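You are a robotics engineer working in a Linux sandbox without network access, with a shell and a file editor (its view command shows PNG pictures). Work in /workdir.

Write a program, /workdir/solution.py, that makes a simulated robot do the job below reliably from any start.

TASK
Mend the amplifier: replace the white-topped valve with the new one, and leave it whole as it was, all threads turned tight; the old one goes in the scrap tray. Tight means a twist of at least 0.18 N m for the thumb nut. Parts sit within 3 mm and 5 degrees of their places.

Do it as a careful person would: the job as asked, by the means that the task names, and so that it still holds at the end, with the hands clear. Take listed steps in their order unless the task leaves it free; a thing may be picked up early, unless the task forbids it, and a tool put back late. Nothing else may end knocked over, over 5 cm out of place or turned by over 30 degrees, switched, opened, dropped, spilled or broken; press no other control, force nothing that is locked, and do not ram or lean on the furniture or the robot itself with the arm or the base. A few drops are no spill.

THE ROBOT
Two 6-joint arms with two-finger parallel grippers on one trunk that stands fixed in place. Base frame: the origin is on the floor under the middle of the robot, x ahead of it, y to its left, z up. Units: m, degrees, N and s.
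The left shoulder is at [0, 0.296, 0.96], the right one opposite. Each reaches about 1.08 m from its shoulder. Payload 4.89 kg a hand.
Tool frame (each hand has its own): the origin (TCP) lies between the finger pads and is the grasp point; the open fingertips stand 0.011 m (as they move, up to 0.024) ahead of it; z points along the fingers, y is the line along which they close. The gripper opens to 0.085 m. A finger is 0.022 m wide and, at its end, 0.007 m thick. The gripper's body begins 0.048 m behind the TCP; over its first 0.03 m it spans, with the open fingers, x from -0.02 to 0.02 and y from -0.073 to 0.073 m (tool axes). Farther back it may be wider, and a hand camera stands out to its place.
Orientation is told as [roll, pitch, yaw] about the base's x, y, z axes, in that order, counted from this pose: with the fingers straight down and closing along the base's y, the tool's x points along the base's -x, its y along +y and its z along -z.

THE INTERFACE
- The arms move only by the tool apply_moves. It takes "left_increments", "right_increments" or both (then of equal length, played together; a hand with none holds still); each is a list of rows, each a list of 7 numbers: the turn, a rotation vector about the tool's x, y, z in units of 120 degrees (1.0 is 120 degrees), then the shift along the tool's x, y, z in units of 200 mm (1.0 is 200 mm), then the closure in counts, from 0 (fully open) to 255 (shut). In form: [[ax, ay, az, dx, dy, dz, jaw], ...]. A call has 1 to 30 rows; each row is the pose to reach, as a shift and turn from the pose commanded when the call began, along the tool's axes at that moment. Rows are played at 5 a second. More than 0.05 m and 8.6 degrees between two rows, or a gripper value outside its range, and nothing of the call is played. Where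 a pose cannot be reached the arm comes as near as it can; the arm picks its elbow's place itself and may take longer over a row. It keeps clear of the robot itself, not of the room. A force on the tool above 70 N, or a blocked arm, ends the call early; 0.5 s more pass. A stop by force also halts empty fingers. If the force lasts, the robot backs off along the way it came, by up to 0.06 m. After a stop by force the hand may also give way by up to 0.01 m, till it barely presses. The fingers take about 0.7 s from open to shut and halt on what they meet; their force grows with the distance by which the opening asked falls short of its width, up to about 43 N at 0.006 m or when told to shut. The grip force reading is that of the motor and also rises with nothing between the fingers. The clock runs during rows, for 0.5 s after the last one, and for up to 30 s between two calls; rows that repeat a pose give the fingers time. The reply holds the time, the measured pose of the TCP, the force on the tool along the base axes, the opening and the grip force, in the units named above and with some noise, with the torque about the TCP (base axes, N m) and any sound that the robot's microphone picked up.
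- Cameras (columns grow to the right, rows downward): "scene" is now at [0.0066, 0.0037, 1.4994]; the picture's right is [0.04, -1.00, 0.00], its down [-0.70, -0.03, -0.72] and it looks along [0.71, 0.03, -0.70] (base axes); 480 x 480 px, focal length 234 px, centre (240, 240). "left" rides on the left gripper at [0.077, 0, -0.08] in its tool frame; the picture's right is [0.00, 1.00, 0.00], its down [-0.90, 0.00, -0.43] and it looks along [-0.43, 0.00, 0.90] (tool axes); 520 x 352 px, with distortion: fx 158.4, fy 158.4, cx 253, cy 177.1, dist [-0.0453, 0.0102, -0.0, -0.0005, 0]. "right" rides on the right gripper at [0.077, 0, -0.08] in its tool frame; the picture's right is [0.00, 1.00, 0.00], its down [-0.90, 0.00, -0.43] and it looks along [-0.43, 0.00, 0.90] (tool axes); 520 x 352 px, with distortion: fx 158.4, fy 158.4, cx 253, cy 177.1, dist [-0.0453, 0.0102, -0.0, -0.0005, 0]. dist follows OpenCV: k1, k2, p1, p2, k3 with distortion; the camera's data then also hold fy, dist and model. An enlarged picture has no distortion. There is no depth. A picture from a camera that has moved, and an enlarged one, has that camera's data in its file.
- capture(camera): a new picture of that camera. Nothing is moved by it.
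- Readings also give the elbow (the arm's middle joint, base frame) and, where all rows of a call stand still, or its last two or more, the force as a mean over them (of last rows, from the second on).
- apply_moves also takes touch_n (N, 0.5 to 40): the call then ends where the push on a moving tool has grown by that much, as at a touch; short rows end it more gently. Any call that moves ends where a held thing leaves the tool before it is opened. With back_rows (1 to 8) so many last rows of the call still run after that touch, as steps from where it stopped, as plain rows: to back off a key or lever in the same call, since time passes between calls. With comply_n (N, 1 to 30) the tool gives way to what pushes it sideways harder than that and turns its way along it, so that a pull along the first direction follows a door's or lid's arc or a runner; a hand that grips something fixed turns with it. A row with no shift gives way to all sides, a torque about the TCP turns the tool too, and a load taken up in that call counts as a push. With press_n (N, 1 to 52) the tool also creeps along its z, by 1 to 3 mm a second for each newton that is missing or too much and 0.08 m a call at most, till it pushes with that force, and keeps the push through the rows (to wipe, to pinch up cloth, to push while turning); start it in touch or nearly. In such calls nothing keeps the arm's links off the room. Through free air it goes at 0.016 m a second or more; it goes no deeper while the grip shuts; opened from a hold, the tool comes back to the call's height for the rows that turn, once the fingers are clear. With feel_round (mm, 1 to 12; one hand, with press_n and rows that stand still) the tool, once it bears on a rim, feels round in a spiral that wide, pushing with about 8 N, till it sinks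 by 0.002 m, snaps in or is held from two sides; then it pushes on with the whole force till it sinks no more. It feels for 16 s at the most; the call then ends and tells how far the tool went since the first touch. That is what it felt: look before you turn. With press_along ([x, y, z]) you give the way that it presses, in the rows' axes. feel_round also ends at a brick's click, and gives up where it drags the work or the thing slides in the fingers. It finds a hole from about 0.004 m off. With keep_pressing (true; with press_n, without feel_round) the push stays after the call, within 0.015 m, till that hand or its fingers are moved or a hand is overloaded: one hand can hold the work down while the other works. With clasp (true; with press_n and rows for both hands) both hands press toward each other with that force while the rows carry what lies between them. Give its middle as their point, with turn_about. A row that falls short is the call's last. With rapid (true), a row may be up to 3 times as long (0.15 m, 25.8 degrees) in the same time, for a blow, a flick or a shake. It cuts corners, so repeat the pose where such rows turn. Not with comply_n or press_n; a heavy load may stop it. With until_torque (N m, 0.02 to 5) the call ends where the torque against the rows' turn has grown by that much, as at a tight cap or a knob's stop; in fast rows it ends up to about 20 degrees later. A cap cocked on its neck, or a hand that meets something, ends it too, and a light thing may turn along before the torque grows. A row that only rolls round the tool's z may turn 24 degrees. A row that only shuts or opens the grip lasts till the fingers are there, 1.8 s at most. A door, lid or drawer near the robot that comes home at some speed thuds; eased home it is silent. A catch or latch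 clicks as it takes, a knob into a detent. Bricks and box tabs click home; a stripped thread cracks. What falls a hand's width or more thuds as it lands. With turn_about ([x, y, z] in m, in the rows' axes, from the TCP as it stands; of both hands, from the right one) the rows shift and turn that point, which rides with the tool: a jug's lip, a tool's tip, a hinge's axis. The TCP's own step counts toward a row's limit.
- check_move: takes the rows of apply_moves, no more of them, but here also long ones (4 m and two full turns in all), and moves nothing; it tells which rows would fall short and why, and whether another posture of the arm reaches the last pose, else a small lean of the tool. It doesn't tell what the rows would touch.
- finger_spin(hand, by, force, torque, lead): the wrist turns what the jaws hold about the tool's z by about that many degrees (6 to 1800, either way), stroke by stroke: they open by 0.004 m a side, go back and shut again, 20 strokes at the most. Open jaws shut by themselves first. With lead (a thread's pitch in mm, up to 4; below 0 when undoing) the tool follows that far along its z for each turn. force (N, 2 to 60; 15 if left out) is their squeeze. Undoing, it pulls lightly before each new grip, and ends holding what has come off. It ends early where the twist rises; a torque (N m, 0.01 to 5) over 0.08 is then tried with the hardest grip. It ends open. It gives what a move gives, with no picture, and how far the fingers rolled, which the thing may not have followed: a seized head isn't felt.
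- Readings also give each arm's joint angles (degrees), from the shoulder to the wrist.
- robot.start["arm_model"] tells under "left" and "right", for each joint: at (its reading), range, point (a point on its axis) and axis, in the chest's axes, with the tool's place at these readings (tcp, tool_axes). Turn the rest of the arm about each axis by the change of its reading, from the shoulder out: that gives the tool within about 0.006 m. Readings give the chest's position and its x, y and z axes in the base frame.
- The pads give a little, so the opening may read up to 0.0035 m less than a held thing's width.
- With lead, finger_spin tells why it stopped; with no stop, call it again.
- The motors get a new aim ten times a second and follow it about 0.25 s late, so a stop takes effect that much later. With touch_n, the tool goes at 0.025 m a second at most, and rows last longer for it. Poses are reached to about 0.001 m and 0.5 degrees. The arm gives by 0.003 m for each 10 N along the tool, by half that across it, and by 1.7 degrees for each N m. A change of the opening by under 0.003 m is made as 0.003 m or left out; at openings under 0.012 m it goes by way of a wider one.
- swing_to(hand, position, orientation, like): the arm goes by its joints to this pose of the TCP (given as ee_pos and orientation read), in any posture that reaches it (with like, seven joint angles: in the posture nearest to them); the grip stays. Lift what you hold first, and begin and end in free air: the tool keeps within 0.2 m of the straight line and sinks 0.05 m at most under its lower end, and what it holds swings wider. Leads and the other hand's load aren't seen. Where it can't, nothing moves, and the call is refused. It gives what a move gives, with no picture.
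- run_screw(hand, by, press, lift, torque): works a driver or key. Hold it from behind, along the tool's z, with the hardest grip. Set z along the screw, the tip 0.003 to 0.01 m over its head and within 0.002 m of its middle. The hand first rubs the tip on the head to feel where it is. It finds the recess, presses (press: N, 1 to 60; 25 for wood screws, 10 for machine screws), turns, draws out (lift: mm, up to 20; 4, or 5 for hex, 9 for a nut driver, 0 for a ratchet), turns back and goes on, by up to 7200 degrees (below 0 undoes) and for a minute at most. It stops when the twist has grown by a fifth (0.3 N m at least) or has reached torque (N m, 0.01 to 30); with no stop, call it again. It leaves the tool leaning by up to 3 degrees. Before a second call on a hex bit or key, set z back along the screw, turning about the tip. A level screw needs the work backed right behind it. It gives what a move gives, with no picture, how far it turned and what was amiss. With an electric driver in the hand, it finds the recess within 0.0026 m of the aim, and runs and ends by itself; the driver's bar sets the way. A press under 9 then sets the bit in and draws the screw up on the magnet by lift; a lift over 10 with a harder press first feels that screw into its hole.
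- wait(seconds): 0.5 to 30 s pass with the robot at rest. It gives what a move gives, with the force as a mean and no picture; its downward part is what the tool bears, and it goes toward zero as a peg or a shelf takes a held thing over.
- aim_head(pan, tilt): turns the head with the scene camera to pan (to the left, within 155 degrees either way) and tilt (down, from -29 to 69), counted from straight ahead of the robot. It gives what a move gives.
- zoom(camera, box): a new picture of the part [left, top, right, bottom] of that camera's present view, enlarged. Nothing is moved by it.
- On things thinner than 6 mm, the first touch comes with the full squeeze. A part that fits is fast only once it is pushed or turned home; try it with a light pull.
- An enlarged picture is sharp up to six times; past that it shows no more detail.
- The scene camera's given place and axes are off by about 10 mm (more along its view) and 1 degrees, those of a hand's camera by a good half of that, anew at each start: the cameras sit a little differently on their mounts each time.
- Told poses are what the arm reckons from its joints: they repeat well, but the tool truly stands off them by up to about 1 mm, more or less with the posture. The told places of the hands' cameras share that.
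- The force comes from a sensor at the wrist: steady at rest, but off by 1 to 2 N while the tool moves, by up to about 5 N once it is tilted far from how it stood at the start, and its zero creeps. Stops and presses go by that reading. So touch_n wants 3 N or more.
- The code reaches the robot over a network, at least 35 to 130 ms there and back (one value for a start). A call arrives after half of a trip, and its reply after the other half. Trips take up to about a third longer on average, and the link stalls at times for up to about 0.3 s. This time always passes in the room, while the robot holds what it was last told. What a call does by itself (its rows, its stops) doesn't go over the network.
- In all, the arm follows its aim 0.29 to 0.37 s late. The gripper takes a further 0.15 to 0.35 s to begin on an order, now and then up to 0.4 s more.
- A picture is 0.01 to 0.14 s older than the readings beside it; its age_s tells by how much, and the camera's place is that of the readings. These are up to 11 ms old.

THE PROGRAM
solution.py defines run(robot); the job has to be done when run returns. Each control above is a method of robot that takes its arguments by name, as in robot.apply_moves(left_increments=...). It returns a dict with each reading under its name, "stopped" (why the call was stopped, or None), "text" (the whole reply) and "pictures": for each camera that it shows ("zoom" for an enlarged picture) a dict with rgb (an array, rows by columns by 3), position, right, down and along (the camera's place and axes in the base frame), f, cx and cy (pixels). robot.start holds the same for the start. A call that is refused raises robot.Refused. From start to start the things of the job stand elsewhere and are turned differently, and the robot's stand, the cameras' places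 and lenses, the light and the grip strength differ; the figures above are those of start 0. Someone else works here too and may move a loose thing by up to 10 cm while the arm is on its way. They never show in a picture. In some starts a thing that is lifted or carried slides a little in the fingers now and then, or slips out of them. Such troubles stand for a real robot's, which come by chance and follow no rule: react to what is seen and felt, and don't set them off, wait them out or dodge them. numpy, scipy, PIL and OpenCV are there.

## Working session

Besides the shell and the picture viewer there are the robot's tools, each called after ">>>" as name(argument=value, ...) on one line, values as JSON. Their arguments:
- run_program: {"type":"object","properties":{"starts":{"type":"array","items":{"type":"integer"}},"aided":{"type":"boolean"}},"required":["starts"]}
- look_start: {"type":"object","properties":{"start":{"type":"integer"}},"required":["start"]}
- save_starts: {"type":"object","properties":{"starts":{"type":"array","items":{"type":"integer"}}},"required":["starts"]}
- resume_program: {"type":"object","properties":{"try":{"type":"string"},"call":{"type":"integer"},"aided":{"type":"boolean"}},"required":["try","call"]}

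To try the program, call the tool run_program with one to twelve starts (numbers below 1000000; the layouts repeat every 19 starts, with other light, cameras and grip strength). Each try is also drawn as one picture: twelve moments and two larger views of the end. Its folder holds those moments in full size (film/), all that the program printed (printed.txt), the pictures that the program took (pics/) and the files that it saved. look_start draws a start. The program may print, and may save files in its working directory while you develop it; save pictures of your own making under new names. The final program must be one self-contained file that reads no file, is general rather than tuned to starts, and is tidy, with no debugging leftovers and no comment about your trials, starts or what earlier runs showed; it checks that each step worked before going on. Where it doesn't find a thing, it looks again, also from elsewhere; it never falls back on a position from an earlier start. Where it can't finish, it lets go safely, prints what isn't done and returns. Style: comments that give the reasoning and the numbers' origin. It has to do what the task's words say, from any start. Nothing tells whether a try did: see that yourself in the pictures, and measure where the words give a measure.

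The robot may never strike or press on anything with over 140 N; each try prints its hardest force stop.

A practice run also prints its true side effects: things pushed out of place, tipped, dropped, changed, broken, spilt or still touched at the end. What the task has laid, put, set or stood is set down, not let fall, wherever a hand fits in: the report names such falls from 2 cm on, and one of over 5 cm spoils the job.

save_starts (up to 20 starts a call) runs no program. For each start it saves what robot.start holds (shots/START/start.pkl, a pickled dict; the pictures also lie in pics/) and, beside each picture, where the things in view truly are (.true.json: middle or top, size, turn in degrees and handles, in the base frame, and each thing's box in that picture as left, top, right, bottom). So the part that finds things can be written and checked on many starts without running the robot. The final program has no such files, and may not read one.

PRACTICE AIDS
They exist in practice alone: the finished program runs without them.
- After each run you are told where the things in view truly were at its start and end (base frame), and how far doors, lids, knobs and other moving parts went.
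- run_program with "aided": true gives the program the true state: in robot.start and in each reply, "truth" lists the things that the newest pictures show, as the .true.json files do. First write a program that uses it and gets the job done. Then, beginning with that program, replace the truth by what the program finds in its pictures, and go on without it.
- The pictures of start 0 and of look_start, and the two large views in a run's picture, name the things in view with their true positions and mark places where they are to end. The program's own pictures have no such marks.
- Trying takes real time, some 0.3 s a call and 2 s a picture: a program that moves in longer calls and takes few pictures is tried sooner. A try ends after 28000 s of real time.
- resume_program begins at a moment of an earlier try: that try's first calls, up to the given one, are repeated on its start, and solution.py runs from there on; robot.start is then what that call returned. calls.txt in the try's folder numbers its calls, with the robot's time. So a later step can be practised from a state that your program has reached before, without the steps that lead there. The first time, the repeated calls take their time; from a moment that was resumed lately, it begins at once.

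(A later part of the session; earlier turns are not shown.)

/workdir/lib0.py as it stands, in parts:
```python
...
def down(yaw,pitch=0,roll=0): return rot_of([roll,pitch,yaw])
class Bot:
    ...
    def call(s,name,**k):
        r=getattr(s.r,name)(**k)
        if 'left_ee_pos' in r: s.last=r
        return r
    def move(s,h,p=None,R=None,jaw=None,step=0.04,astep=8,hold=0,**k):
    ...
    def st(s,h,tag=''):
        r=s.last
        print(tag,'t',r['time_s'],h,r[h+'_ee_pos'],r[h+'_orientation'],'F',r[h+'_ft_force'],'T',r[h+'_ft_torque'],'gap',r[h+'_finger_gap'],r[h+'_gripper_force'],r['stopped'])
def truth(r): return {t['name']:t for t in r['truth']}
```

>>> run_program(starts=[0], aided=true)

```text
start 0: the program ran to its end; ended at 13 s after 17 calls; force stops 0; side effects: none; picture: runs/003_start0/film.png
truly, at the start (base frame, m): guitar amplifier middle [0.753, -0.169, 0.926], turned -87.0 degrees; valve cage middle [0.732, -0.17, 0.948], turned -87.0 degrees; brown output valve middle [0.734, -0.213, 0.934], turned -87.0 degrees; new valve middle [0.702, 0.025, 0.904], turned -98.0 degrees; thumb nut middle [0.732, -0.17, 0.998], turned -87.0 degrees; white-topped valve middle [0.73, -0.127, 0.937], turned -87.0 degrees; scrap top [0.781, 0.16, 0.854], turned -71.0 degrees
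truly, at the end (base frame, m): guitar amplifier middle [0.753, -0.169, 0.926], turned -87.0 degrees; valve cage middle [0.732, -0.17, 0.948], turned -87.0 degrees; brown output valve middle [0.734, -0.213, 0.934], turned -87.0 degrees; new valve middle [0.702, 0.025, 0.904], turned -98.0 degrees; thumb nut middle [0.732, -0.17, 0.998], turned -87.0 degrees; white-topped valve middle [0.73, -0.127, 0.937], turned -87.0 degrees; scrap top [0.781, 0.16, 0.854], turned -71.0 degrees; valve holder middle [0.702, 0.025, 0.861], turned -98.0 degrees; scrap tray middle [0.781, 0.16, 0.865], turned -71.0 degrees; offcut dish middle [0.955, -0.08, 0.871], turned -90.0 degrees; fret wire box middle [0.99, 0.13, 0.863], turned -93.0 degrees; a string tuning key middle [1.019, -0.021, 0.872], turned to 0.0 degrees (shut -3600.0, open 1080.0)
truly, parts that move: tuner power key slides from 0 (shut) to 2 (open) mm: -0 at the start, -0 to -0 on the way, -0 at the end; a string tuning key turns from -3600 (shut) to 1080 (open) degrees: 0 at the start, 0 to 0 on the way, 0 at the end; low e string tuning key turns from -3600 (shut) to 1080 (open) degrees: 0 at the start, 0 to 0 on the way, 0 at the end; d string tuning key turns from -3600 (shut) to 1080 (open) degrees: 0 at the start, 0 to 0 on the way, 0 at the end
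[{'name': 'guitar amplifier', 'centre': [0.753, -0.169, 0.926], 'size': [0.25, 0.149, 0.152], 'yaw': -87.0, 'tilt': 0, 'foot_top_z': [0.85, 1.002]}, {'name': 'valve cage', 'centre': [0.732, -0.17, 0.948], 'size': [0.156, 0.056, 0.086], 'yaw': -87.0, 'tilt': 0, 'foot_top_z': [0.905, 0.991]}, {'name': 'brown output valve', 'centre': [0.734, -0.213, 0.934], 'size': [0.032, 0.032, 0.086], 'yaw': -87.0, 'tilt': 0, 'foot_top_z': [0.891, 0.977]}, {'name': 'new valve', 'centre': [0.702, 0.025, 0.904], 'size': [0.032, 0.032, 0.092], 'yaw': -98.0, 'tilt': 0, 'foot_top_z': [0.858, 0.95]}, {'name': 'thumb nut', 'centre': [0.732, -0.17, 0.998], 'size': [0.026, 0.026, 0.014], 'yaw': -87.0, 'tilt': 0, 'foot_top_z': [0.991, 1.005]}, {'name': 'white-topped valve', 'centre': [0.73, -0.127, 0.937], 'size': [0.032, 0.032, 0.092], 'yaw': -87.0, 'tilt': 0, 'foot_top_z': [0.891, 0.983]}, {'name': 'scrap', 'top': [0.781, 0.16, 0.854], 'size': [0.094, 0.129], 'yaw': -71.0}]
dict_keys(['stopped', 'text', '3.00 times; it has an f, cx and cy of its own', 'truth', 'pictures']) 3.00 times; it has an f, cx and cy of its own {'position': array([0.0066, 0.0037, 1.4994]), 'right': array([ 0.0397, -0.9992,  0.    ]), 'down': array([-0.6982, -0.0277, -0.7154]), 'along': array([ 0.7148,  0.0284, -0.6987]), 'f': 702.9, 'cx': 150.0, 'cy': 300.0, 'age_s': 0.086, 'rgb': (480, 480, 3)}
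time_s: 1.9
left_ee_pos: [0.3678, 0.1245, 1.2628]
left_orientation: [0.0, -0.1, 0.0]
left_ft_force: [-0.6, 0.0, 0.5]
left_ft_torque: [0.0, -0.06, 0.02]
left_finger_gap: 0.0853
left_gripper_force: 0.1
left_joint angles: [25.5, -9.0, 0.0, 80.4, 71.5, 90.0, 25.5]
left_elbow: [-0.0029, 0.442, 1.38]
right_ee_pos: [0.7017, -0.1694, 1.1198]
right_orientation: [0.0, 0.0, 0.0]
right_ft_force: [0.2, 0.3, -0.1]
right_ft_torque: [-0.03, 0.04, -0.01]
right_finger_gap: 0.0853
right_gripper_force: 0.0
right_joint angles: [10.1, 25.7, 0.0, 61.5, 87.2, 90.0, 10.1]
right_elbow: [0.24, -0.3808, 1.3428]
right joints allow a turn about the tool's z of: [160.0, -180.0]
chest position: [-0.0, 0.0001, 0.9599]
chest axes: [[1.0, 0.0001, 0.0002], [-0.0001, 1.0, 0.0], [-0.0002, 0.0, 1.0]]
head pan, tilt: [2.3, 44.3] dict_keys([])
taken dict_keys(['stopped', 'text', 'taken', 'truth', 'pictures'])
```

```bash
cd /workdir; ls runs/003_start0 runs/003_start0/pics; cat runs/003_start0/calls.txt | cut -c1-200
```

```text
runs/003_start0:
calls.txt
film
film.png
pics
printed.txt
solution.py

runs/003_start0/pics:
000_left.json
000_left.png
000_right.json
000_right.png
000_scene.json
000_scene.png
001_zoom.json
001_zoom.png
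003_right.json
003_right.png
004_zoom.json
004_zoom.png
006_right.json
006_right.png
007_zoom.json
007_zoom.png
010_right.json
010_right.png
011_zoom.json
011_zoom.png
015_left.json
015_left.png
016_zoom.json
016_zoom.png
018_left.json
018_left.png
019_zoom.json
019_zoom.png
1 0.1 s zoom
2 1.9 s apply_moves
3 2.0 s capture
4 2.0 s zoom
5 3.7 s apply_moves
6 3.7 s capture
7 3.8 s zoom
8 6.2 s apply_moves
9 6.2 s capture
10 6.3 s zoom
11 8.7 s apply_moves
12 11.3 s apply_moves
13 11.3 s capture
14 11.4 s zoom
15 13.1 s apply_moves
16 13.1 s capture
17 13.2 s zoom
```

View /workdir/runs/003_start0/film.png

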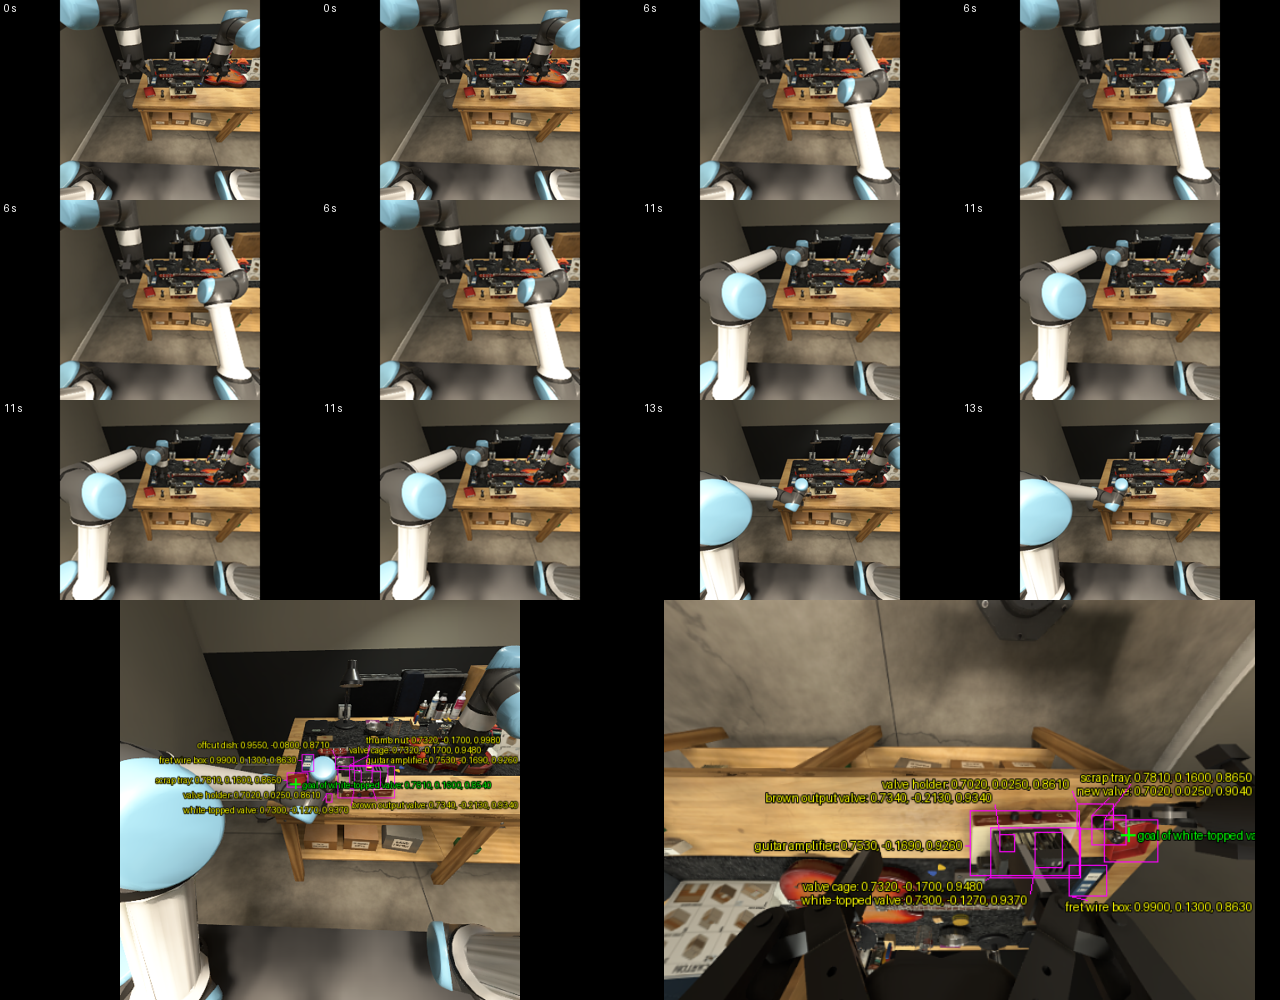

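```bash
cd /workdir; cat > mont.py <<'EOF'
import sys
from PIL import Image, ImageDraw
out=sys.argv[1]; cols=int(sys.argv[2]); fs=sys.argv[3:]
ims=[Image.open(f).convert('RGB') for f in fs]
w=max(i.width for i in ims); h=max(i.height for i in ims)
W=Image.new('RGB',(w*cols,h*((len(ims)+cols-1)//cols)))
for k,(im,f) in enumerate(zip(ims,fs)):
    ImageDraw.Draw(im).text((2,2),'/'.join(f.split('/')[-3:]),fill=(255,255,0))
    W.paste(im,((k%cols)*w,(k//cols)*h))
W.save(out)
EOF
cd runs/003_start0/pics; python3 ../../../mont.py /workdir/v/a.png 3 001_zoom.png 003_right.png 004_zoom.png 006_right.png 007_zoom.png 010_right.png;  python3 ../../../mont.py /workdir/v/b.png 3 011_zoom.png 015_left.png 016_zoom.png 018_left.png 019_zoom.png; cat 004_zoom.json
```

```text
{"position": [0.6252, -0.1683, 1.2004], "right": [0.0017, 1.0, 0.0011], "down": [0.9031, -0.002, 0.4294], "along": [0.4294, 0.0003, -0.9031], "f": 318.9, "cx": 255.3, "cy": 202.1, "age_s": 0.106}
```

View /workdir/v/a.png

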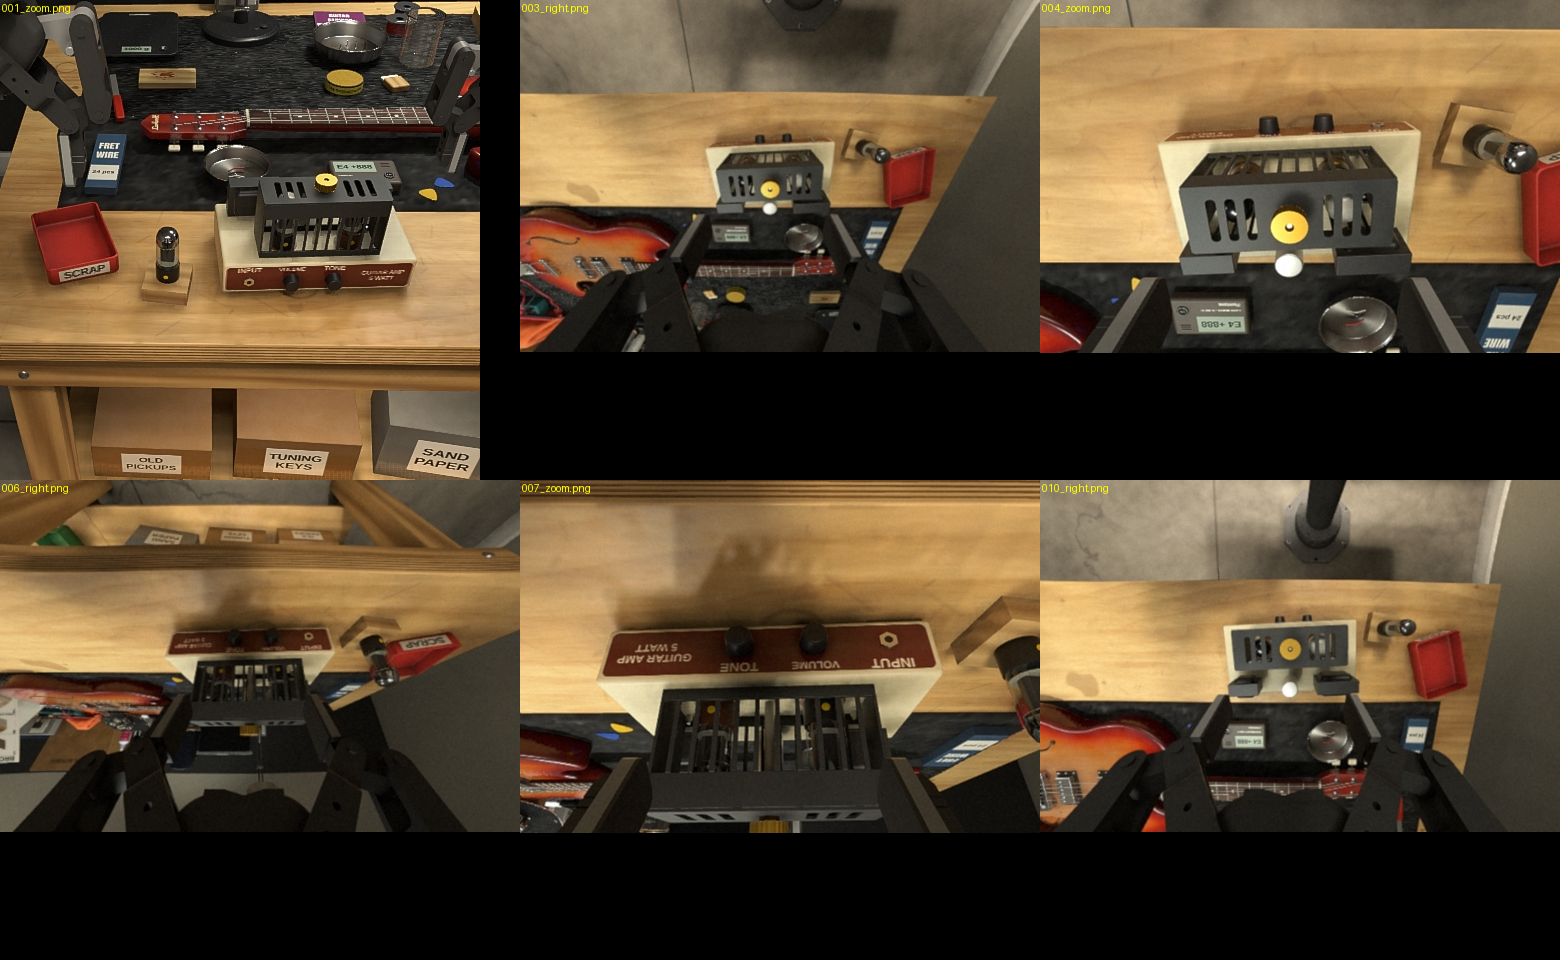

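View /workdir/v/b.png

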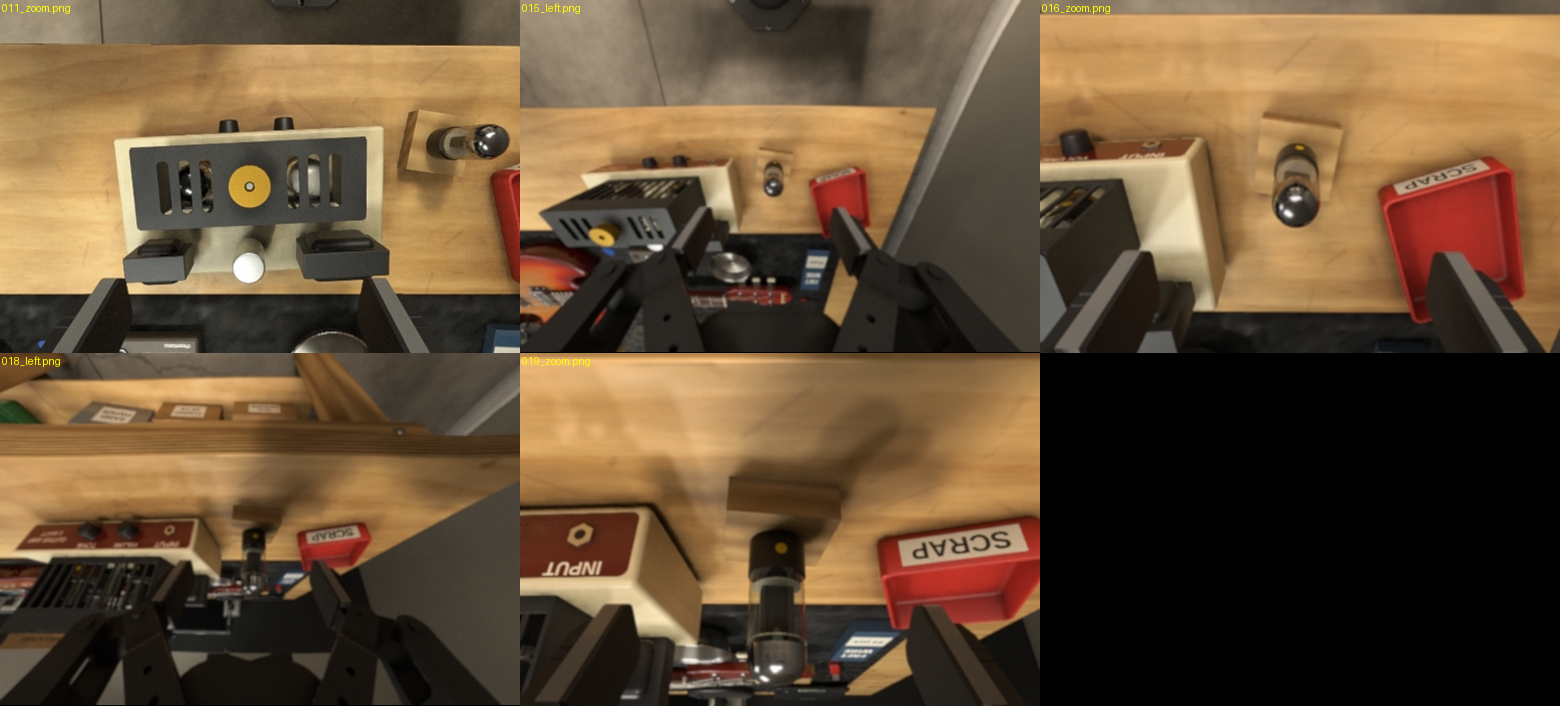

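```bash
cd /workdir; cat > ex2.py <<'EOF'
def run(robot):
    b=Bot(robot); h='right'
    T=truth(robot.start)
    c=np.array(T['thumb nut']['centre']); yaw=T['thumb nut']['yaw']+90
    # tip length against opening
    b.move(h,[0.68,-0.42,1.1],down(0))
    for jaw in (0,80,150,175,255):
        b.move(h,[0.68,-0.42,0.885],down(0),jaw=jaw,hold=3); b.st(h,f'jaw {jaw}')
        b.move(h,[0.68,-0.42,0.85],down(0),step=0.002,touch_n=3); b.st(h,'touch')
        r=b.call('wait',seconds=0.5); b.st(h,'wait')
        b.move(h,[0.68,-0.42,0.885],down(0))
    b.move(h,[0.68,-0.42,1.1],down(0),jaw=120)
    b.move(h,[c[0],c[1],1.1],down(yaw))
    b.move(h,[c[0],c[1],1.017],down(yaw),hold=2); b.st(h,'at nut')
    robot.zoom(camera=h,box=[170,170,340,285])
    b.move(h,jaw=190,hold=4); b.st(h,'grip')
    robot.zoom(camera=h,box=[170,170,340,285])
    for i in range(6):
        r=b.call('finger_spin',hand=h,by=-720,force=20,lead=-1.0); print(r['text'].split('left_ee')[0], [ (k,v) for k,v in r.items() if not k.startswith(('left','right','text','chest','head'))]); b.st(h,'spin')
        z=robot.zoom(camera=h,box=[170,170,340,285]); print(truth(z).get('thumb nut'))
        if r[h+'_finger_gap']<0.027: break
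EOF
cat lib0.py ex2.py > solution.py
```

```text
(no output)
```

>>> run_program(starts=[0], aided=true)

```text
start 0: the program ran to its end; ended at 297 s after 35 calls; force stops 0; side effects: va nut is still touched; picture: runs/004_start0/film.png
truly, at the start (base frame, m): guitar amplifier middle [0.753, -0.169, 0.926], turned -87.0 degrees; valve cage middle [0.732, -0.17, 0.948], turned -87.0 degrees; brown output valve middle [0.734, -0.213, 0.934], turned -87.0 degrees; new valve middle [0.702, 0.025, 0.904], turned -98.0 degrees; thumb nut middle [0.732, -0.17, 0.998], turned -87.0 degrees; white-topped valve middle [0.73, -0.127, 0.937], turned -87.0 degrees; scrap top [0.781, 0.16, 0.854], turned -71.0 degrees
truly, at the end (base frame, m): guitar amplifier middle [0.753, -0.169, 0.926], turned -87.0 degrees; valve cage middle [0.732, -0.17, 0.948], turned -87.0 degrees; brown output valve middle [0.734, -0.213, 0.934], turned -87.0 degrees; new valve middle [0.702, 0.025, 0.904], turned -98.0 degrees; thumb nut middle [0.732, -0.169, 1.009], turned -98.0 degrees; white-topped valve middle [0.73, -0.127, 0.937], turned -87.0 degrees; scrap top [0.781, 0.16, 0.854], turned -71.0 degrees; valve holder middle [0.702, 0.025, 0.861], turned -98.0 degrees; offcut dish middle [0.955, -0.08, 0.871], turned -90.0 degrees; tuner power key middle [0.936, -0.315, 0.875], slid to -0.0 (shut 0.0, open 0.002); guitar tuner middle [0.95, -0.28, 0.865], turned -90.0 degrees; wire offcut middle [0.966, -0.08, 0.867], turned -70.0 degrees; guitar pick middle [0.909, -0.376, 0.857], turned -70.0 degrees; low e string tuning key middle [1.019, -0.061, 0.872], turned to 0.0 degrees (shut -3600.0, open 1080.0); guitar pick middle [0.939, -0.406, 0.857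], turned -30.0 degrees; a string tuning key middle [1.019, -0.021, 0.872], turned to 0.0 degrees (shut -3600.0, open 1080.0)
truly, parts that move: tuner power key slides from 0 (shut) to 2 (open) mm: -0 at the start, -0 to -0 on the way, -0 at the end; low e string tuning key turns from -3600 (shut) to 1080 (open) degrees: 0 at the start, 0 to 0 on the way, 0 at the end; a string tuning key turns from -3600 (shut) to 1080 (open) degrees: 0 at the start, 0 to 0 on the way, 0 at the end
), ('strokes', 7), ('truth', [{'name': 'guitar amplifier', 'centre': [0.753, -0.169, 0.926], 'size': [0.25, 0.149, 0.152], 'yaw': -87.0, 'tilt': 0, 'foot_top_z': [0.85, 1.002]}, {'name': 'valve cage', 'centre': [0.732, -0.17, 0.948], 'size': [0.156, 0.056, 0.086], 'yaw': -87.0, 'tilt': 0, 'foot_top_z': [0.905, 0.991]}, {'name': 'brown output valve', 'centre': [0.734, -0.213, 0.934], 'size': [0.032, 0.032, 0.086], 'yaw': -87.0, 'tilt': 0, 'foot_top_z': [0.891, 0.977]}, {'name': 'new valve', 'centre': [0.702, 0.025, 0.904], 'size': [0.032, 0.032, 0.092], 'yaw': -98.0, 'tilt': 0, 'foot_top_z': [0.858, 0.95]}, {'name': 'thumb nut', 'centre': [0.732, -0.169, 1.009], 'size': [0.026, 0.026, 0.014], 'yaw': -98.0, 'tilt': 1, 'foot_top_z': [1.002, 1.017]}, {'name': 'white-topped valve', 'centre': [0.73, -0.127, 0.937], 'size': [0.032, 0.032, 0.092], 'yaw': -87.0, 'tilt': 0, 'foot_top_z': [0.891, 0.983]}, {'name': 'scrap', 'top': [0.781, 0.16, 0.854], 'size': [0.094, 0.129], 'yaw': -71.0}, {'name': 'valve holder', 'centre': [0.702, 0.025, 0.861], 'size': [0.06, 0.06, 0.022], 'yaw': -98.0, 'tilt': 0, 'foot_top_z': [0.85, 0.872]}, {'name': 'offcut dish', 'centre': [0.955, -0.08, 0.871], 'size': [0.105, 0.102, 0.029], 'yaw': -90.0, 'tilt': 0, 'foot_top_z': [0.856, 0.885]}, {'name': 'tuner power key',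 'centre': [0.936, -0.315, 0.875], 'handles': [[0.936, -0.315, 0.876]], 'moves': 'slides', 'axis': [0.0, 0.0, -1.0], 'now': -0.0, 'shut_open': [0.0, 0.002]}, {'name': 'guitar tuner', 'centre': [0.95, -0.28, 0.865], 'size': [0.105, 0.066, 0.018], 'yaw': -90.0, 'tilt': 0, 'foot_top_z': [0.856, 0.874]}, {'name': 'guitar pick', 'centre': [0.909, -0.376, 0.857], 'size': [0.026, 0.03, 0.002], 'yaw': -70.0, 'tilt': 0, 'foot_top_z': [0.856, 0.857]}, {'name': 'guitar pick', 'centre': [0.939, -0.406, 0.857], 'size': [0.026, 0.03, 0.002], 'yaw': -30.0, 'tilt': 0, 'foot_top_z': [0.856, 0.857]}, {'name': 'scrap tray', 'centre': [0.781, 0.16, 0.865], 'size': [0.1, 0.135, 0.03], 'yaw': -71.0, 'tilt': 0, 'foot_top_z': [0.85, 0.88]}, {'name': 'fret wire box', 'centre': [0.99, 0.13, 0.863], 'size': [0.05, 0.16, 0.014], 'yaw': -93.0, 'tilt': 0, 'foot_top_z': [0.856, 0.87]}]), ('pictures', {})]
spin t 297.1 right [0.7325, -0.1689, 1.0302] [1.1, 0.4, 79.8] F [-1.0, 0.3, 0.2] T [-0.03, -0.13, 0.0] gap 0.026 42.4 it has come off its thread and is still held
{'name': 'thumb nut', 'centre': [0.732, -0.169, 1.009], 'size': [0.026, 0.026, 0.014], 'yaw': -98.0, 'tilt': 1, 'foot_top_z': [1.002, 1.017]}
```

```bash
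cd /workdir; sed -e "s/('truth'.*//" runs/004_start0/printed.txt | cut -c1-400; cat runs/004_start0/calls.txt | tail -18; cd runs/004_start0/pics;  python3 ../../../mont.py /workdir/v/a.png 3 *zoom.png
```

```text
jaw 0 t 4.5 right [0.6799, -0.4194, 0.8845] [0.0, -0.1, 0.0] F [0.3, 0.0, 0.5] T [0.0, 0.05, 0.0] gap 0.0853 0.1 None
STOPPED stopped in row 14 (right hand): the force on the tool changed by as much as was asked; the commanded pose now lies on the row's line, as far along as the tool got
touch t 7.9 right [0.6798, -0.4193, 0.8617] [0.0, -0.1, 0.0] F [0.0, 0.0, 0.8] T [-0.02, 0.0, 0.01] gap 0.0853 0.1 stopped in row 14 (right hand): the force on the tool changed by as much as was asked; the commanded pose now lies on the row's line, as far along as the tool got
wait t 8.9 right [0.6798, -0.4193, 0.8617] [0.0, -0.1, 0.0] F [0.0, -0.2, 0.3] T [0.02, -0.01, 0.01] gap 0.0853 0.4 None
jaw 80 t 11.8 right [0.6801, -0.4202, 0.8852] [0.0, -0.1, 0.0] F [0.0, -0.1, -0.1] T [0.03, 0.0, -0.01] gap 0.0584 0.0 None
STOPPED stopped in row 10 (right hand): the force on the tool changed by as much as was asked; the commanded pose now lies on the row's line, as far along as the tool got
touch t 14.3 right [0.6802, -0.4201, 0.87] [0.0, -0.1, 0.0] F [0.2, 0.2, 0.8] T [-0.02, 0.03, 0.0] gap 0.0584 0.0 stopped in row 10 (right hand): the force on the tool changed by as much as was asked; the commanded pose now lies on the row's line, as far along as the tool got
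wait t 15.4 right [0.6803, -0.4202, 0.87] [0.0, -0.1, 0.0] F [0.3, 0.4, 0.2] T [-0.07, 0.04, -0.01] gap 0.0584 0.0 None
jaw 150 t 18.2 right [0.6799, -0.4199, 0.8852] [0.0, 0.4, 0.0] F [0.2, 0.0, 0.0] T [-0.01, 0.02, 0.0] gap 0.0352 0.0 None
STOPPED stopped in row 8 (right hand): the force on the tool changed by as much as was asked; the commanded pose now lies on the row's line, as far along as the tool got
touch t 20.4 right [0.6804, -0.4197, 0.8741] [0.0, 0.4, 0.0] F [0.1, 0.6, 0.9] T [-0.08, 0.0, 0.0] gap 0.0352 0.1 stopped in row 8 (right hand): the force on the tool changed by as much as was asked; the commanded pose now lies on the row's line, as far along as the tool got
wait t 21.4 right [0.6804, -0.4197, 0.8741] [0.0, 0.4, 0.0] F [0.0, 0.5, 0.3] T [-0.07, 0.0, 0.01] gap 0.0352 0.1 None
jaw 175 t 24.1 right [0.6792, -0.4199, 0.885] [0.0, -0.1, 0.0] F [0.0, 0.1, 0.2] T [-0.03, 0.0, -0.01] gap 0.0264 0.1 None
STOPPED stopped in row 8 (right hand): the force on the tool changed by as much as was asked; the commanded pose now lies on the row's line, as far along as the tool got
touch t 26.2 right [0.6797, -0.4203, 0.8747] [0.0, -0.1, 0.0] F [-0.4, 0.0, 0.6] T [0.01, -0.04, 0.01] gap 0.0264 0.1 stopped in row 8 (right hand): the force on the tool changed by as much as was asked; the commanded pose now lies on the row's line, as far along as the tool got
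wait t 27.2 right [0.6798, -0.4203, 0.8747] [0.0, -0.1, 0.0] F [-0.3, -0.3, 0.1] T [0.04, -0.03, 0.02] gap 0.0264 0.0 None
jaw 255 t 30.2 right [0.6796, -0.42, 0.8851] [0.0, -0.1, 0.0] F [0.2, -0.5, -0.3] T [0.06, 0.03, 0.0] gap 0.0 32.5 None
STOPPED stopped in row 7 (right hand): the force on the tool changed by as much as was asked; the commanded pose now lies on the row's line, as far along as the tool got
touch t 32.2 right [0.6797, -0.4203, 0.8747] [0.0, -0.1, 0.0] F [0.1, 0.1, 1.4] T [0.01, 0.05, 0.0] gap 0.0 31.5 stopped in row 7 (right hand): the force on the tool changed by as much as was asked; the commanded pose now lies on the row's line, as far along as the tool got
wait t 33.2 right [0.6798, -0.4203, 0.8747] [0.0, -0.1, 0.0] F [0.1, 0.1, 1.0] T [-0.02, 0.03, 0.0] gap 0.0 31.9 None
at nut t 39.9 right [0.7319, -0.1698, 1.017] [0.0, 0.0, 2.8] F [0.0, 0.1, 0.8] T [-0.02, 0.0, 0.01] gap 0.0452 0.2 None
grip t 42.2 right [0.7319, -0.1692, 1.0172] [0.2, 0.0, 2.9] F [0.3, 3.2, 1.1] T [0.03, 0.05, -0.02] gap 0.026 20.3 None
time_s: 108.0
 [('stopped', None), ('time_s', 108.0), ('fingers rolled', -720.0), ('strokes', 6), 
spin t 108.0 right [0.7321, -0.1689, 1.0201] [-0.2, 0.4, 2.6] F [-0.5, 0.2, 0.4] T [-0.04, -0.07, 0.0] gap 0.0388 0.1 None
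{'name': 'thumb nut', 'centre': [0.732, -0.17, 1.0], 'size': [0.026, 0.026, 0.014], 'yaw': -87.0, 'tilt': 0, 'foot_top_z': [0.993, 1.007]}
time_s: 174.9
 [('stopped', None), ('time_s', 174.9), ('fingers rolled', -720.0), ('strokes', 6), 
spin t 174.9 right [0.7317, -0.1689, 1.022] [-0.3, 0.8, 2.7] F [-0.9, -0.2, 0.1] T [0.03, -0.14, 0.0] gap 0.0388 0.1 None
{'name': 'thumb nut', 'centre': [0.732, -0.17, 1.002], 'size': [0.026, 0.026, 0.014], 'yaw': -88.0, 'tilt': 0, 'foot_top_z': [0.995, 1.009]}
time_s: 241.3
 [('stopped', None), ('time_s', 241.3), ('fingers rolled', -720.0), ('strokes', 6), 
spin t 241.3 right [0.732, -0.1688, 1.0242] [-0.3, 1.4, 3.0] F [-0.7, 0.2, 0.5] T [-0.04, -0.09, 0.03] gap 0.0388 0.0 None
{'name': 'thumb nut', 'centre': [0.732, -0.17, 1.004], 'size': [0.026, 0.026, 0.014], 'yaw': -89.0, 'tilt': 0, 'foot_top_z': [0.997, 1.011]}
time_s: 297.1
 [('stopped', 'it has come off its thread and is still held'), ('time_s', 297.1), ('fingers rolled', -419.0), ('strokes', 7), 
spin t 297.1 right [0.7325, -0.1689, 1.0302] [1.1, 0.4, 79.8] F [-1.0, 0.3, 0.2] T [-0.03, -0.13, 0.0] gap 0.026 42.4 it has come off its thread and is still held
{'name': 'thumb nut', 'centre': [0.732, -0.169, 1.009], 'size': [0.026, 0.026, 0.014], 'yaw': -98.0, 'tilt': 1, 'foot_top_z': [1.002, 1.017]}
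18 30.2 s apply_moves
19 32.2 s apply_moves
20 33.2 s wait
21 34.1 s apply_moves
22 36.0 s apply_moves
23 38.3 s apply_moves
24 39.9 s apply_moves
25 40.0 s zoom
26 42.2 s apply_moves
27 42.3 s zoom
28 108.0 s finger_spin
29 108.0 s zoom
30 174.9 s finger_spin
31 174.9 s zoom
32 241.3 s finger_spin
33 241.3 s zoom
34 297.1 s finger_spin
35 297.1 s zoom
```

View /workdir/v/a.png

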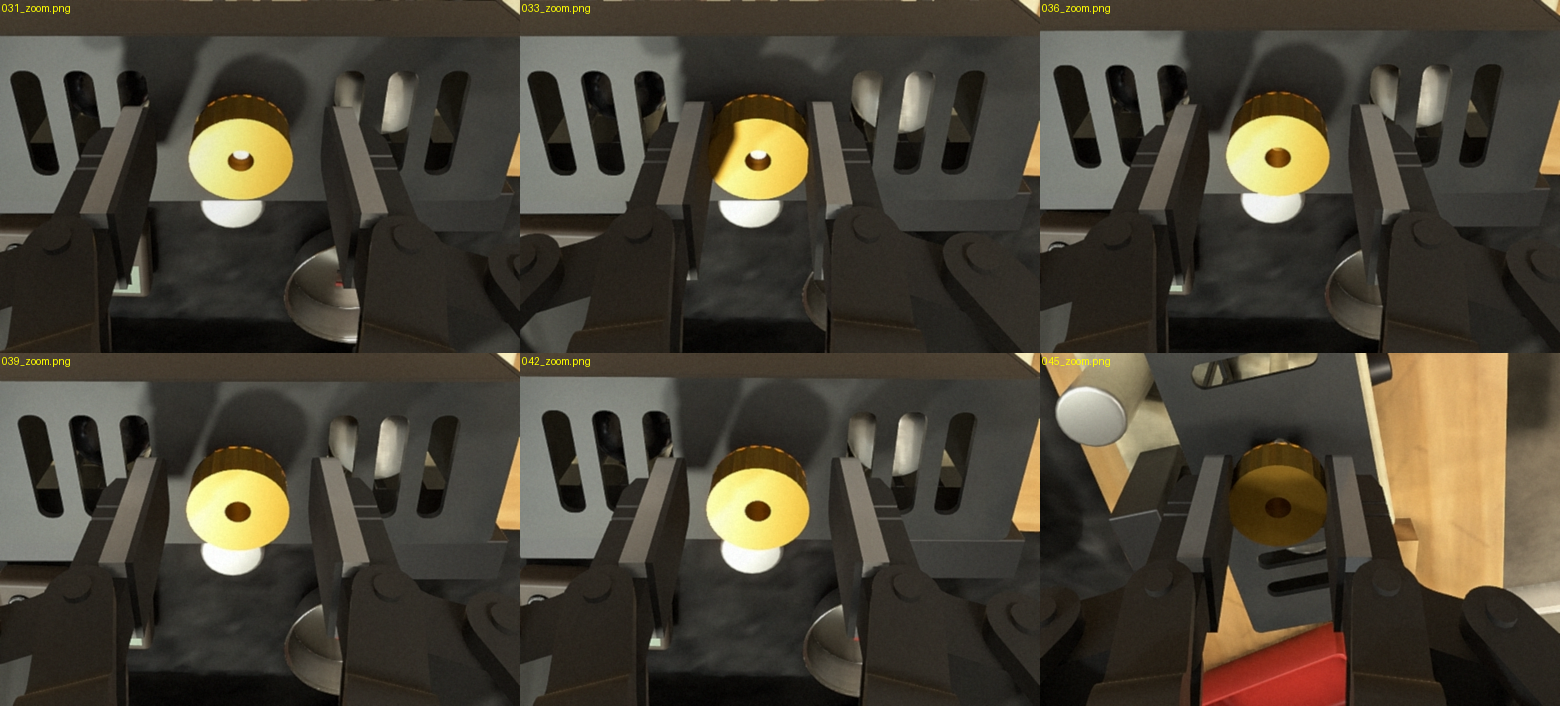

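```bash
cd /workdir; cat > ex3.py <<'EOF'
def show(z,*names):
    T=truth(z)
    for n in names:
        t=T.get(n)
        if t: print('   ',n,t['centre'],t['yaw'],t['tilt'],t['foot_top_z'])
def run(robot):
    b=Bot(robot); h='right'; b.jaw[h]=255
    c=np.array([0.732,-0.1695,0.998]); yaw=3
    p,R=b.cmd[h]
    b.move(h,p+[0,0,0.04]); b.st(h,'lift')
    b.move(h,[0.70,-0.36,1.07],down(0))
    b.move(h,[0.70,-0.36,0.89]);
    z=robot.zoom(camera=h,box=[170,170,340,285]); show(z,'thumb nut')
    b.move(h,[0.70,-0.36,0.86],step=0.002,touch_n=3); b.st(h,'touch')
    b.move(h,jaw=120,hold=3)
    b.move(h,[0.70,-0.36,1.07])
    b.move(h,[c[0],c[1],1.07],down(yaw+90),jaw=20)
    z=robot.zoom(camera=h,box=[130,130,380,300]); show(z,'thumb nut')
    b.move(h,[c[0],c[1],0.993],step=0.01,touch_n=6); b.st(h,'at cage')
    z=robot.zoom(camera=h,box=[130,150,380,320]); show(z,'valve cage')
    b.move(h,jaw=110,hold=4); b.st(h,'grip')
    z=robot.zoom(camera=h,box=[130,150,380,320]); show(z,'valve cage')
    for dz in (0.003,0.01,0.03,0.06,0.12):
        b.move(h,[c[0],c[1],0.993+dz],step=0.005,hold=3); b.st(h,f'up {dz}')
    z=robot.zoom(camera='scene',box=[255,165,335,245]); show(z,'valve cage')
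    z=robot.zoom(camera=h,box=[130,150,380,320]); show(z,'valve cage')
    b.move(h,[0.70,-0.46,1.113],down(yaw+90),step=0.02)
    b.move(h,[0.70,-0.46,0.95],step=0.02)
    b.move(h,[0.70,-0.46,0.90],step=0.002,touch_n=3); b.st(h,'touch')
    b.move(h,jaw=0,hold=3)
    b.move(h,[0.70,-0.46,1.1])
    z=robot.zoom(camera=h,box=[130,130,380,300]); show(z,'valve cage','thumb nut')
    z=robot.zoom(camera='scene',box=[255,165,335,245])
    b.move(h,[c[0]+0.06,c[1],1.08],down(yaw,25))
    robot.zoom(camera=h,box=[150,110,360,250])
    b.move(h,[c[0]-0.06,c[1],1.04],down(yaw,-20))
    robot.zoom(camera=h,box=[150,110,360,250])
EOF
cat lib0.py ex3.py > solution.py
```

```text
(no output)
```

>>> resume_program(try="runs/004_start0", call=34, aided=true)

```text
start 0: the program ran to its end; ended at 345 s after 31 calls; force stops 0; side effects: none; picture: runs/005_start0/film.png
truly, at the start (base frame, m): guitar amplifier middle [0.753, -0.169, 0.926], turned -87.0 degrees; valve cage middle [0.732, -0.17, 0.948], turned -87.0 degrees; brown output valve middle [0.734, -0.213, 0.934], turned -87.0 degrees; new valve middle [0.702, 0.025, 0.904], turned -98.0 degrees; thumb nut middle [0.732, -0.17, 0.998], turned -87.0 degrees; white-topped valve middle [0.73, -0.127, 0.937], turned -87.0 degrees; scrap top [0.781, 0.16, 0.854], turned -71.0 degrees
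truly, at the end (base frame, m): guitar amplifier middle [0.753, -0.169, 0.926], turned -87.0 degrees; valve cage middle [0.7, -0.459, 0.893], turned -87.0 degrees; brown output valve middle [0.734, -0.213, 0.934], turned -87.0 degrees; new valve middle [0.702, 0.025, 0.904], turned -98.0 degrees; thumb nut middle [0.702, -0.346, 0.857], turned -126.0 degrees; white-topped valve middle [0.73, -0.127, 0.937], turned -87.0 degrees; scrap top [0.781, 0.16, 0.854], turned -71.0 degrees; tuner power key middle [0.936, -0.315, 0.875], slid to -0.0 (shut 0.0, open 0.002); guitar pick middle [0.909, -0.376, 0.857], turned -70.0 degrees; guitar tuner middle [0.95, -0.28, 0.865], turned -90.0 degrees; valve holder middle [0.702, 0.025, 0.861], turned -98.0 degrees; guitar pick middle [0.939, -0.406, 0.857], turned -30.0 degrees; offcut dish middle [0.955, -0.08, 0.871], turned -90.0 degrees
truly, parts that move: low e string tuning key turns from -3600 (shut) to 1080 (open) degrees: 0 at the start, 0 to 0 on the way, 0 at the end; a string tuning key turns from -3600 (shut) to 1080 (open) degrees: 0 at the start, 0 to 0 on the way, 0 at the end; tuner power key slides from 0 (shut) to 2 (open) mm: -0 at the start, -0 to -0 on the way, -0 at the end
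ght [0.7323, -0.1687, 1.0698] [1.2, 0.4, 79.8] F [-1.1, 0.0, -0.2] T [-0.01, -0.16, 0.0] gap 0.026 43.1 None
STOPPED stopped in row 10 (right hand): the held thing left the tool; the commanded pose is now the measured one
    thumb nut [0.702, -0.349, 0.857] -126.0 0 [0.85, 0.864]
STOPPED stopped in row 3 (right hand): the force on the tool changed by as much as was asked; the commanded pose now lies on the row's line, as far along as the tool got
touch t 303.6 right [0.6996, -0.3599, 0.8886] [0.1, -0.2, -0.1] F [-1.0, 0.2, 1.4] T [-0.03, -0.09, 0.0] gap 0.0 34.0 stopped in row 3 (right hand): the force on the tool changed by as much as was asked; the commanded pose now lies on the row's line, as far along as the tool got
    thumb nut [0.702, -0.346, 0.857] -126.0 0 [0.85, 0.864]
at cage t 314.2 right [0.733, -0.1701, 0.9937] [-0.1, -0.1, 92.9] F [-1.0, 0.1, 1.0] T [-0.01, -0.16, -0.01] gap 0.0784 0.1 None
    valve cage [0.732, -0.17, 0.948] -87.0 0 [0.905, 0.991]
grip t 316.5 right [0.7328, -0.17, 0.9936] [-0.1, -0.1, 92.9] F [-1.5, -0.5, 1.0] T [0.13, -0.16, 0.03] gap 0.056 42.4 None
    valve cage [0.733, -0.17, 0.948] -87.0 0 [0.905, 0.991]
up 0.003 t 318.0 right [0.7327, -0.1699, 0.9962] [-0.1, -0.1, 92.9] F [-0.7, 0.3, -1.5] T [-0.05, -0.1, 0.0] gap 0.056 42.1 None
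up 0.01 t 319.6 right [0.7329, -0.17, 1.003] [-0.1, -0.1, 92.9] F [-0.9, -0.3, -1.7] T [0.06, -0.14, -0.01] gap 0.056 42.4 None
up 0.03 t 321.9 right [0.7327, -0.1698, 1.0236] [-0.1, -0.1, 92.9] F [-0.6, -0.1, -2.1] T [0.0, -0.07, -0.01] gap 0.056 43.1 None
up 0.06 t 324.6 right [0.7328, -0.1701, 1.0531] [-0.1, -0.1, 92.9] F [-0.8, -0.1, -1.6] T [0.01, -0.12, 0.0] gap 0.056 42.3 None
up 0.12 t 328.4 right [0.733, -0.1699, 1.1133] [-0.1, -0.1, 92.9] F [-0.5, 0.0, -2.1] T [0.0, -0.05, -0.01] gap 0.056 42.0 None
    valve cage [0.733, -0.17, 1.063] -87.0 0 [1.02, 1.106]
    valve cage [0.733, -0.17, 1.063] -87.0 0 [1.02, 1.106]
STOPPED stopped in row 5 (right hand): the force on the tool changed by as much as was asked; the commanded pose now lies on the row's line, as far along as the tool got
touch t 336.3 right [0.7001, -0.4598, 0.9432] [-0.1, -0.1, 92.9] F [-0.6, 0.3, -1.5] T [-0.04, -0.08, 0.01] gap 0.056 42.4 stopped in row 5 (right hand): the force on the tool changed by as much as was asked; the commanded pose now lies on the row's line, as far along as the tool got
    valve cage [0.7, -0.459, 0.893] -87.0 0 [0.85, 0.936]
    thumb nut [0.702, -0.346, 0.857] -126.0 0 [0.85, 0.864]
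```

```bash
cd /workdir; cat runs/005_start0/calls.txt | tail -33 | head -12; head -3 runs/005_start0/printed.txt; cd runs/005_start0/pics; ls; python3 ../../../mont.py /workdir/v/a.png 3 $(ls *zoom.png | tail -10)
```

```text
33 241.3 s zoom
34 297.1 s finger_spin
35 298.1 s apply_moves
36 300.7 s apply_moves
37 302.4 s apply_moves
38 302.4 s zoom
39 303.6 s apply_moves
40 305.7 s apply_moves
41 307.3 s apply_moves
42 310.4 s apply_moves
43 310.4 s zoom
44 314.2 s apply_moves
lift t 298.1 right [0.7323, -0.1687, 1.0698] [1.2, 0.4, 79.8] F [-1.1, 0.0, -0.2] T [-0.01, -0.16, 0.0] gap 0.026 43.1 None
STOPPED stopped in row 10 (right hand): the held thing left the tool; the commanded pose is now the measured one
    thumb nut [0.702, -0.349, 0.857] -126.0 0 [0.85, 0.864]
049_zoom.json
049_zoom.png
054_zoom.json
054_zoom.png
057_zoom.json
057_zoom.png
059_zoom.json
059_zoom.png
065_zoom.json
065_zoom.png
066_zoom.json
066_zoom.png
073_zoom.json
073_zoom.png
074_zoom.json
074_zoom.png
076_zoom.json
076_zoom.png
078_zoom.json
078_zoom.png
```

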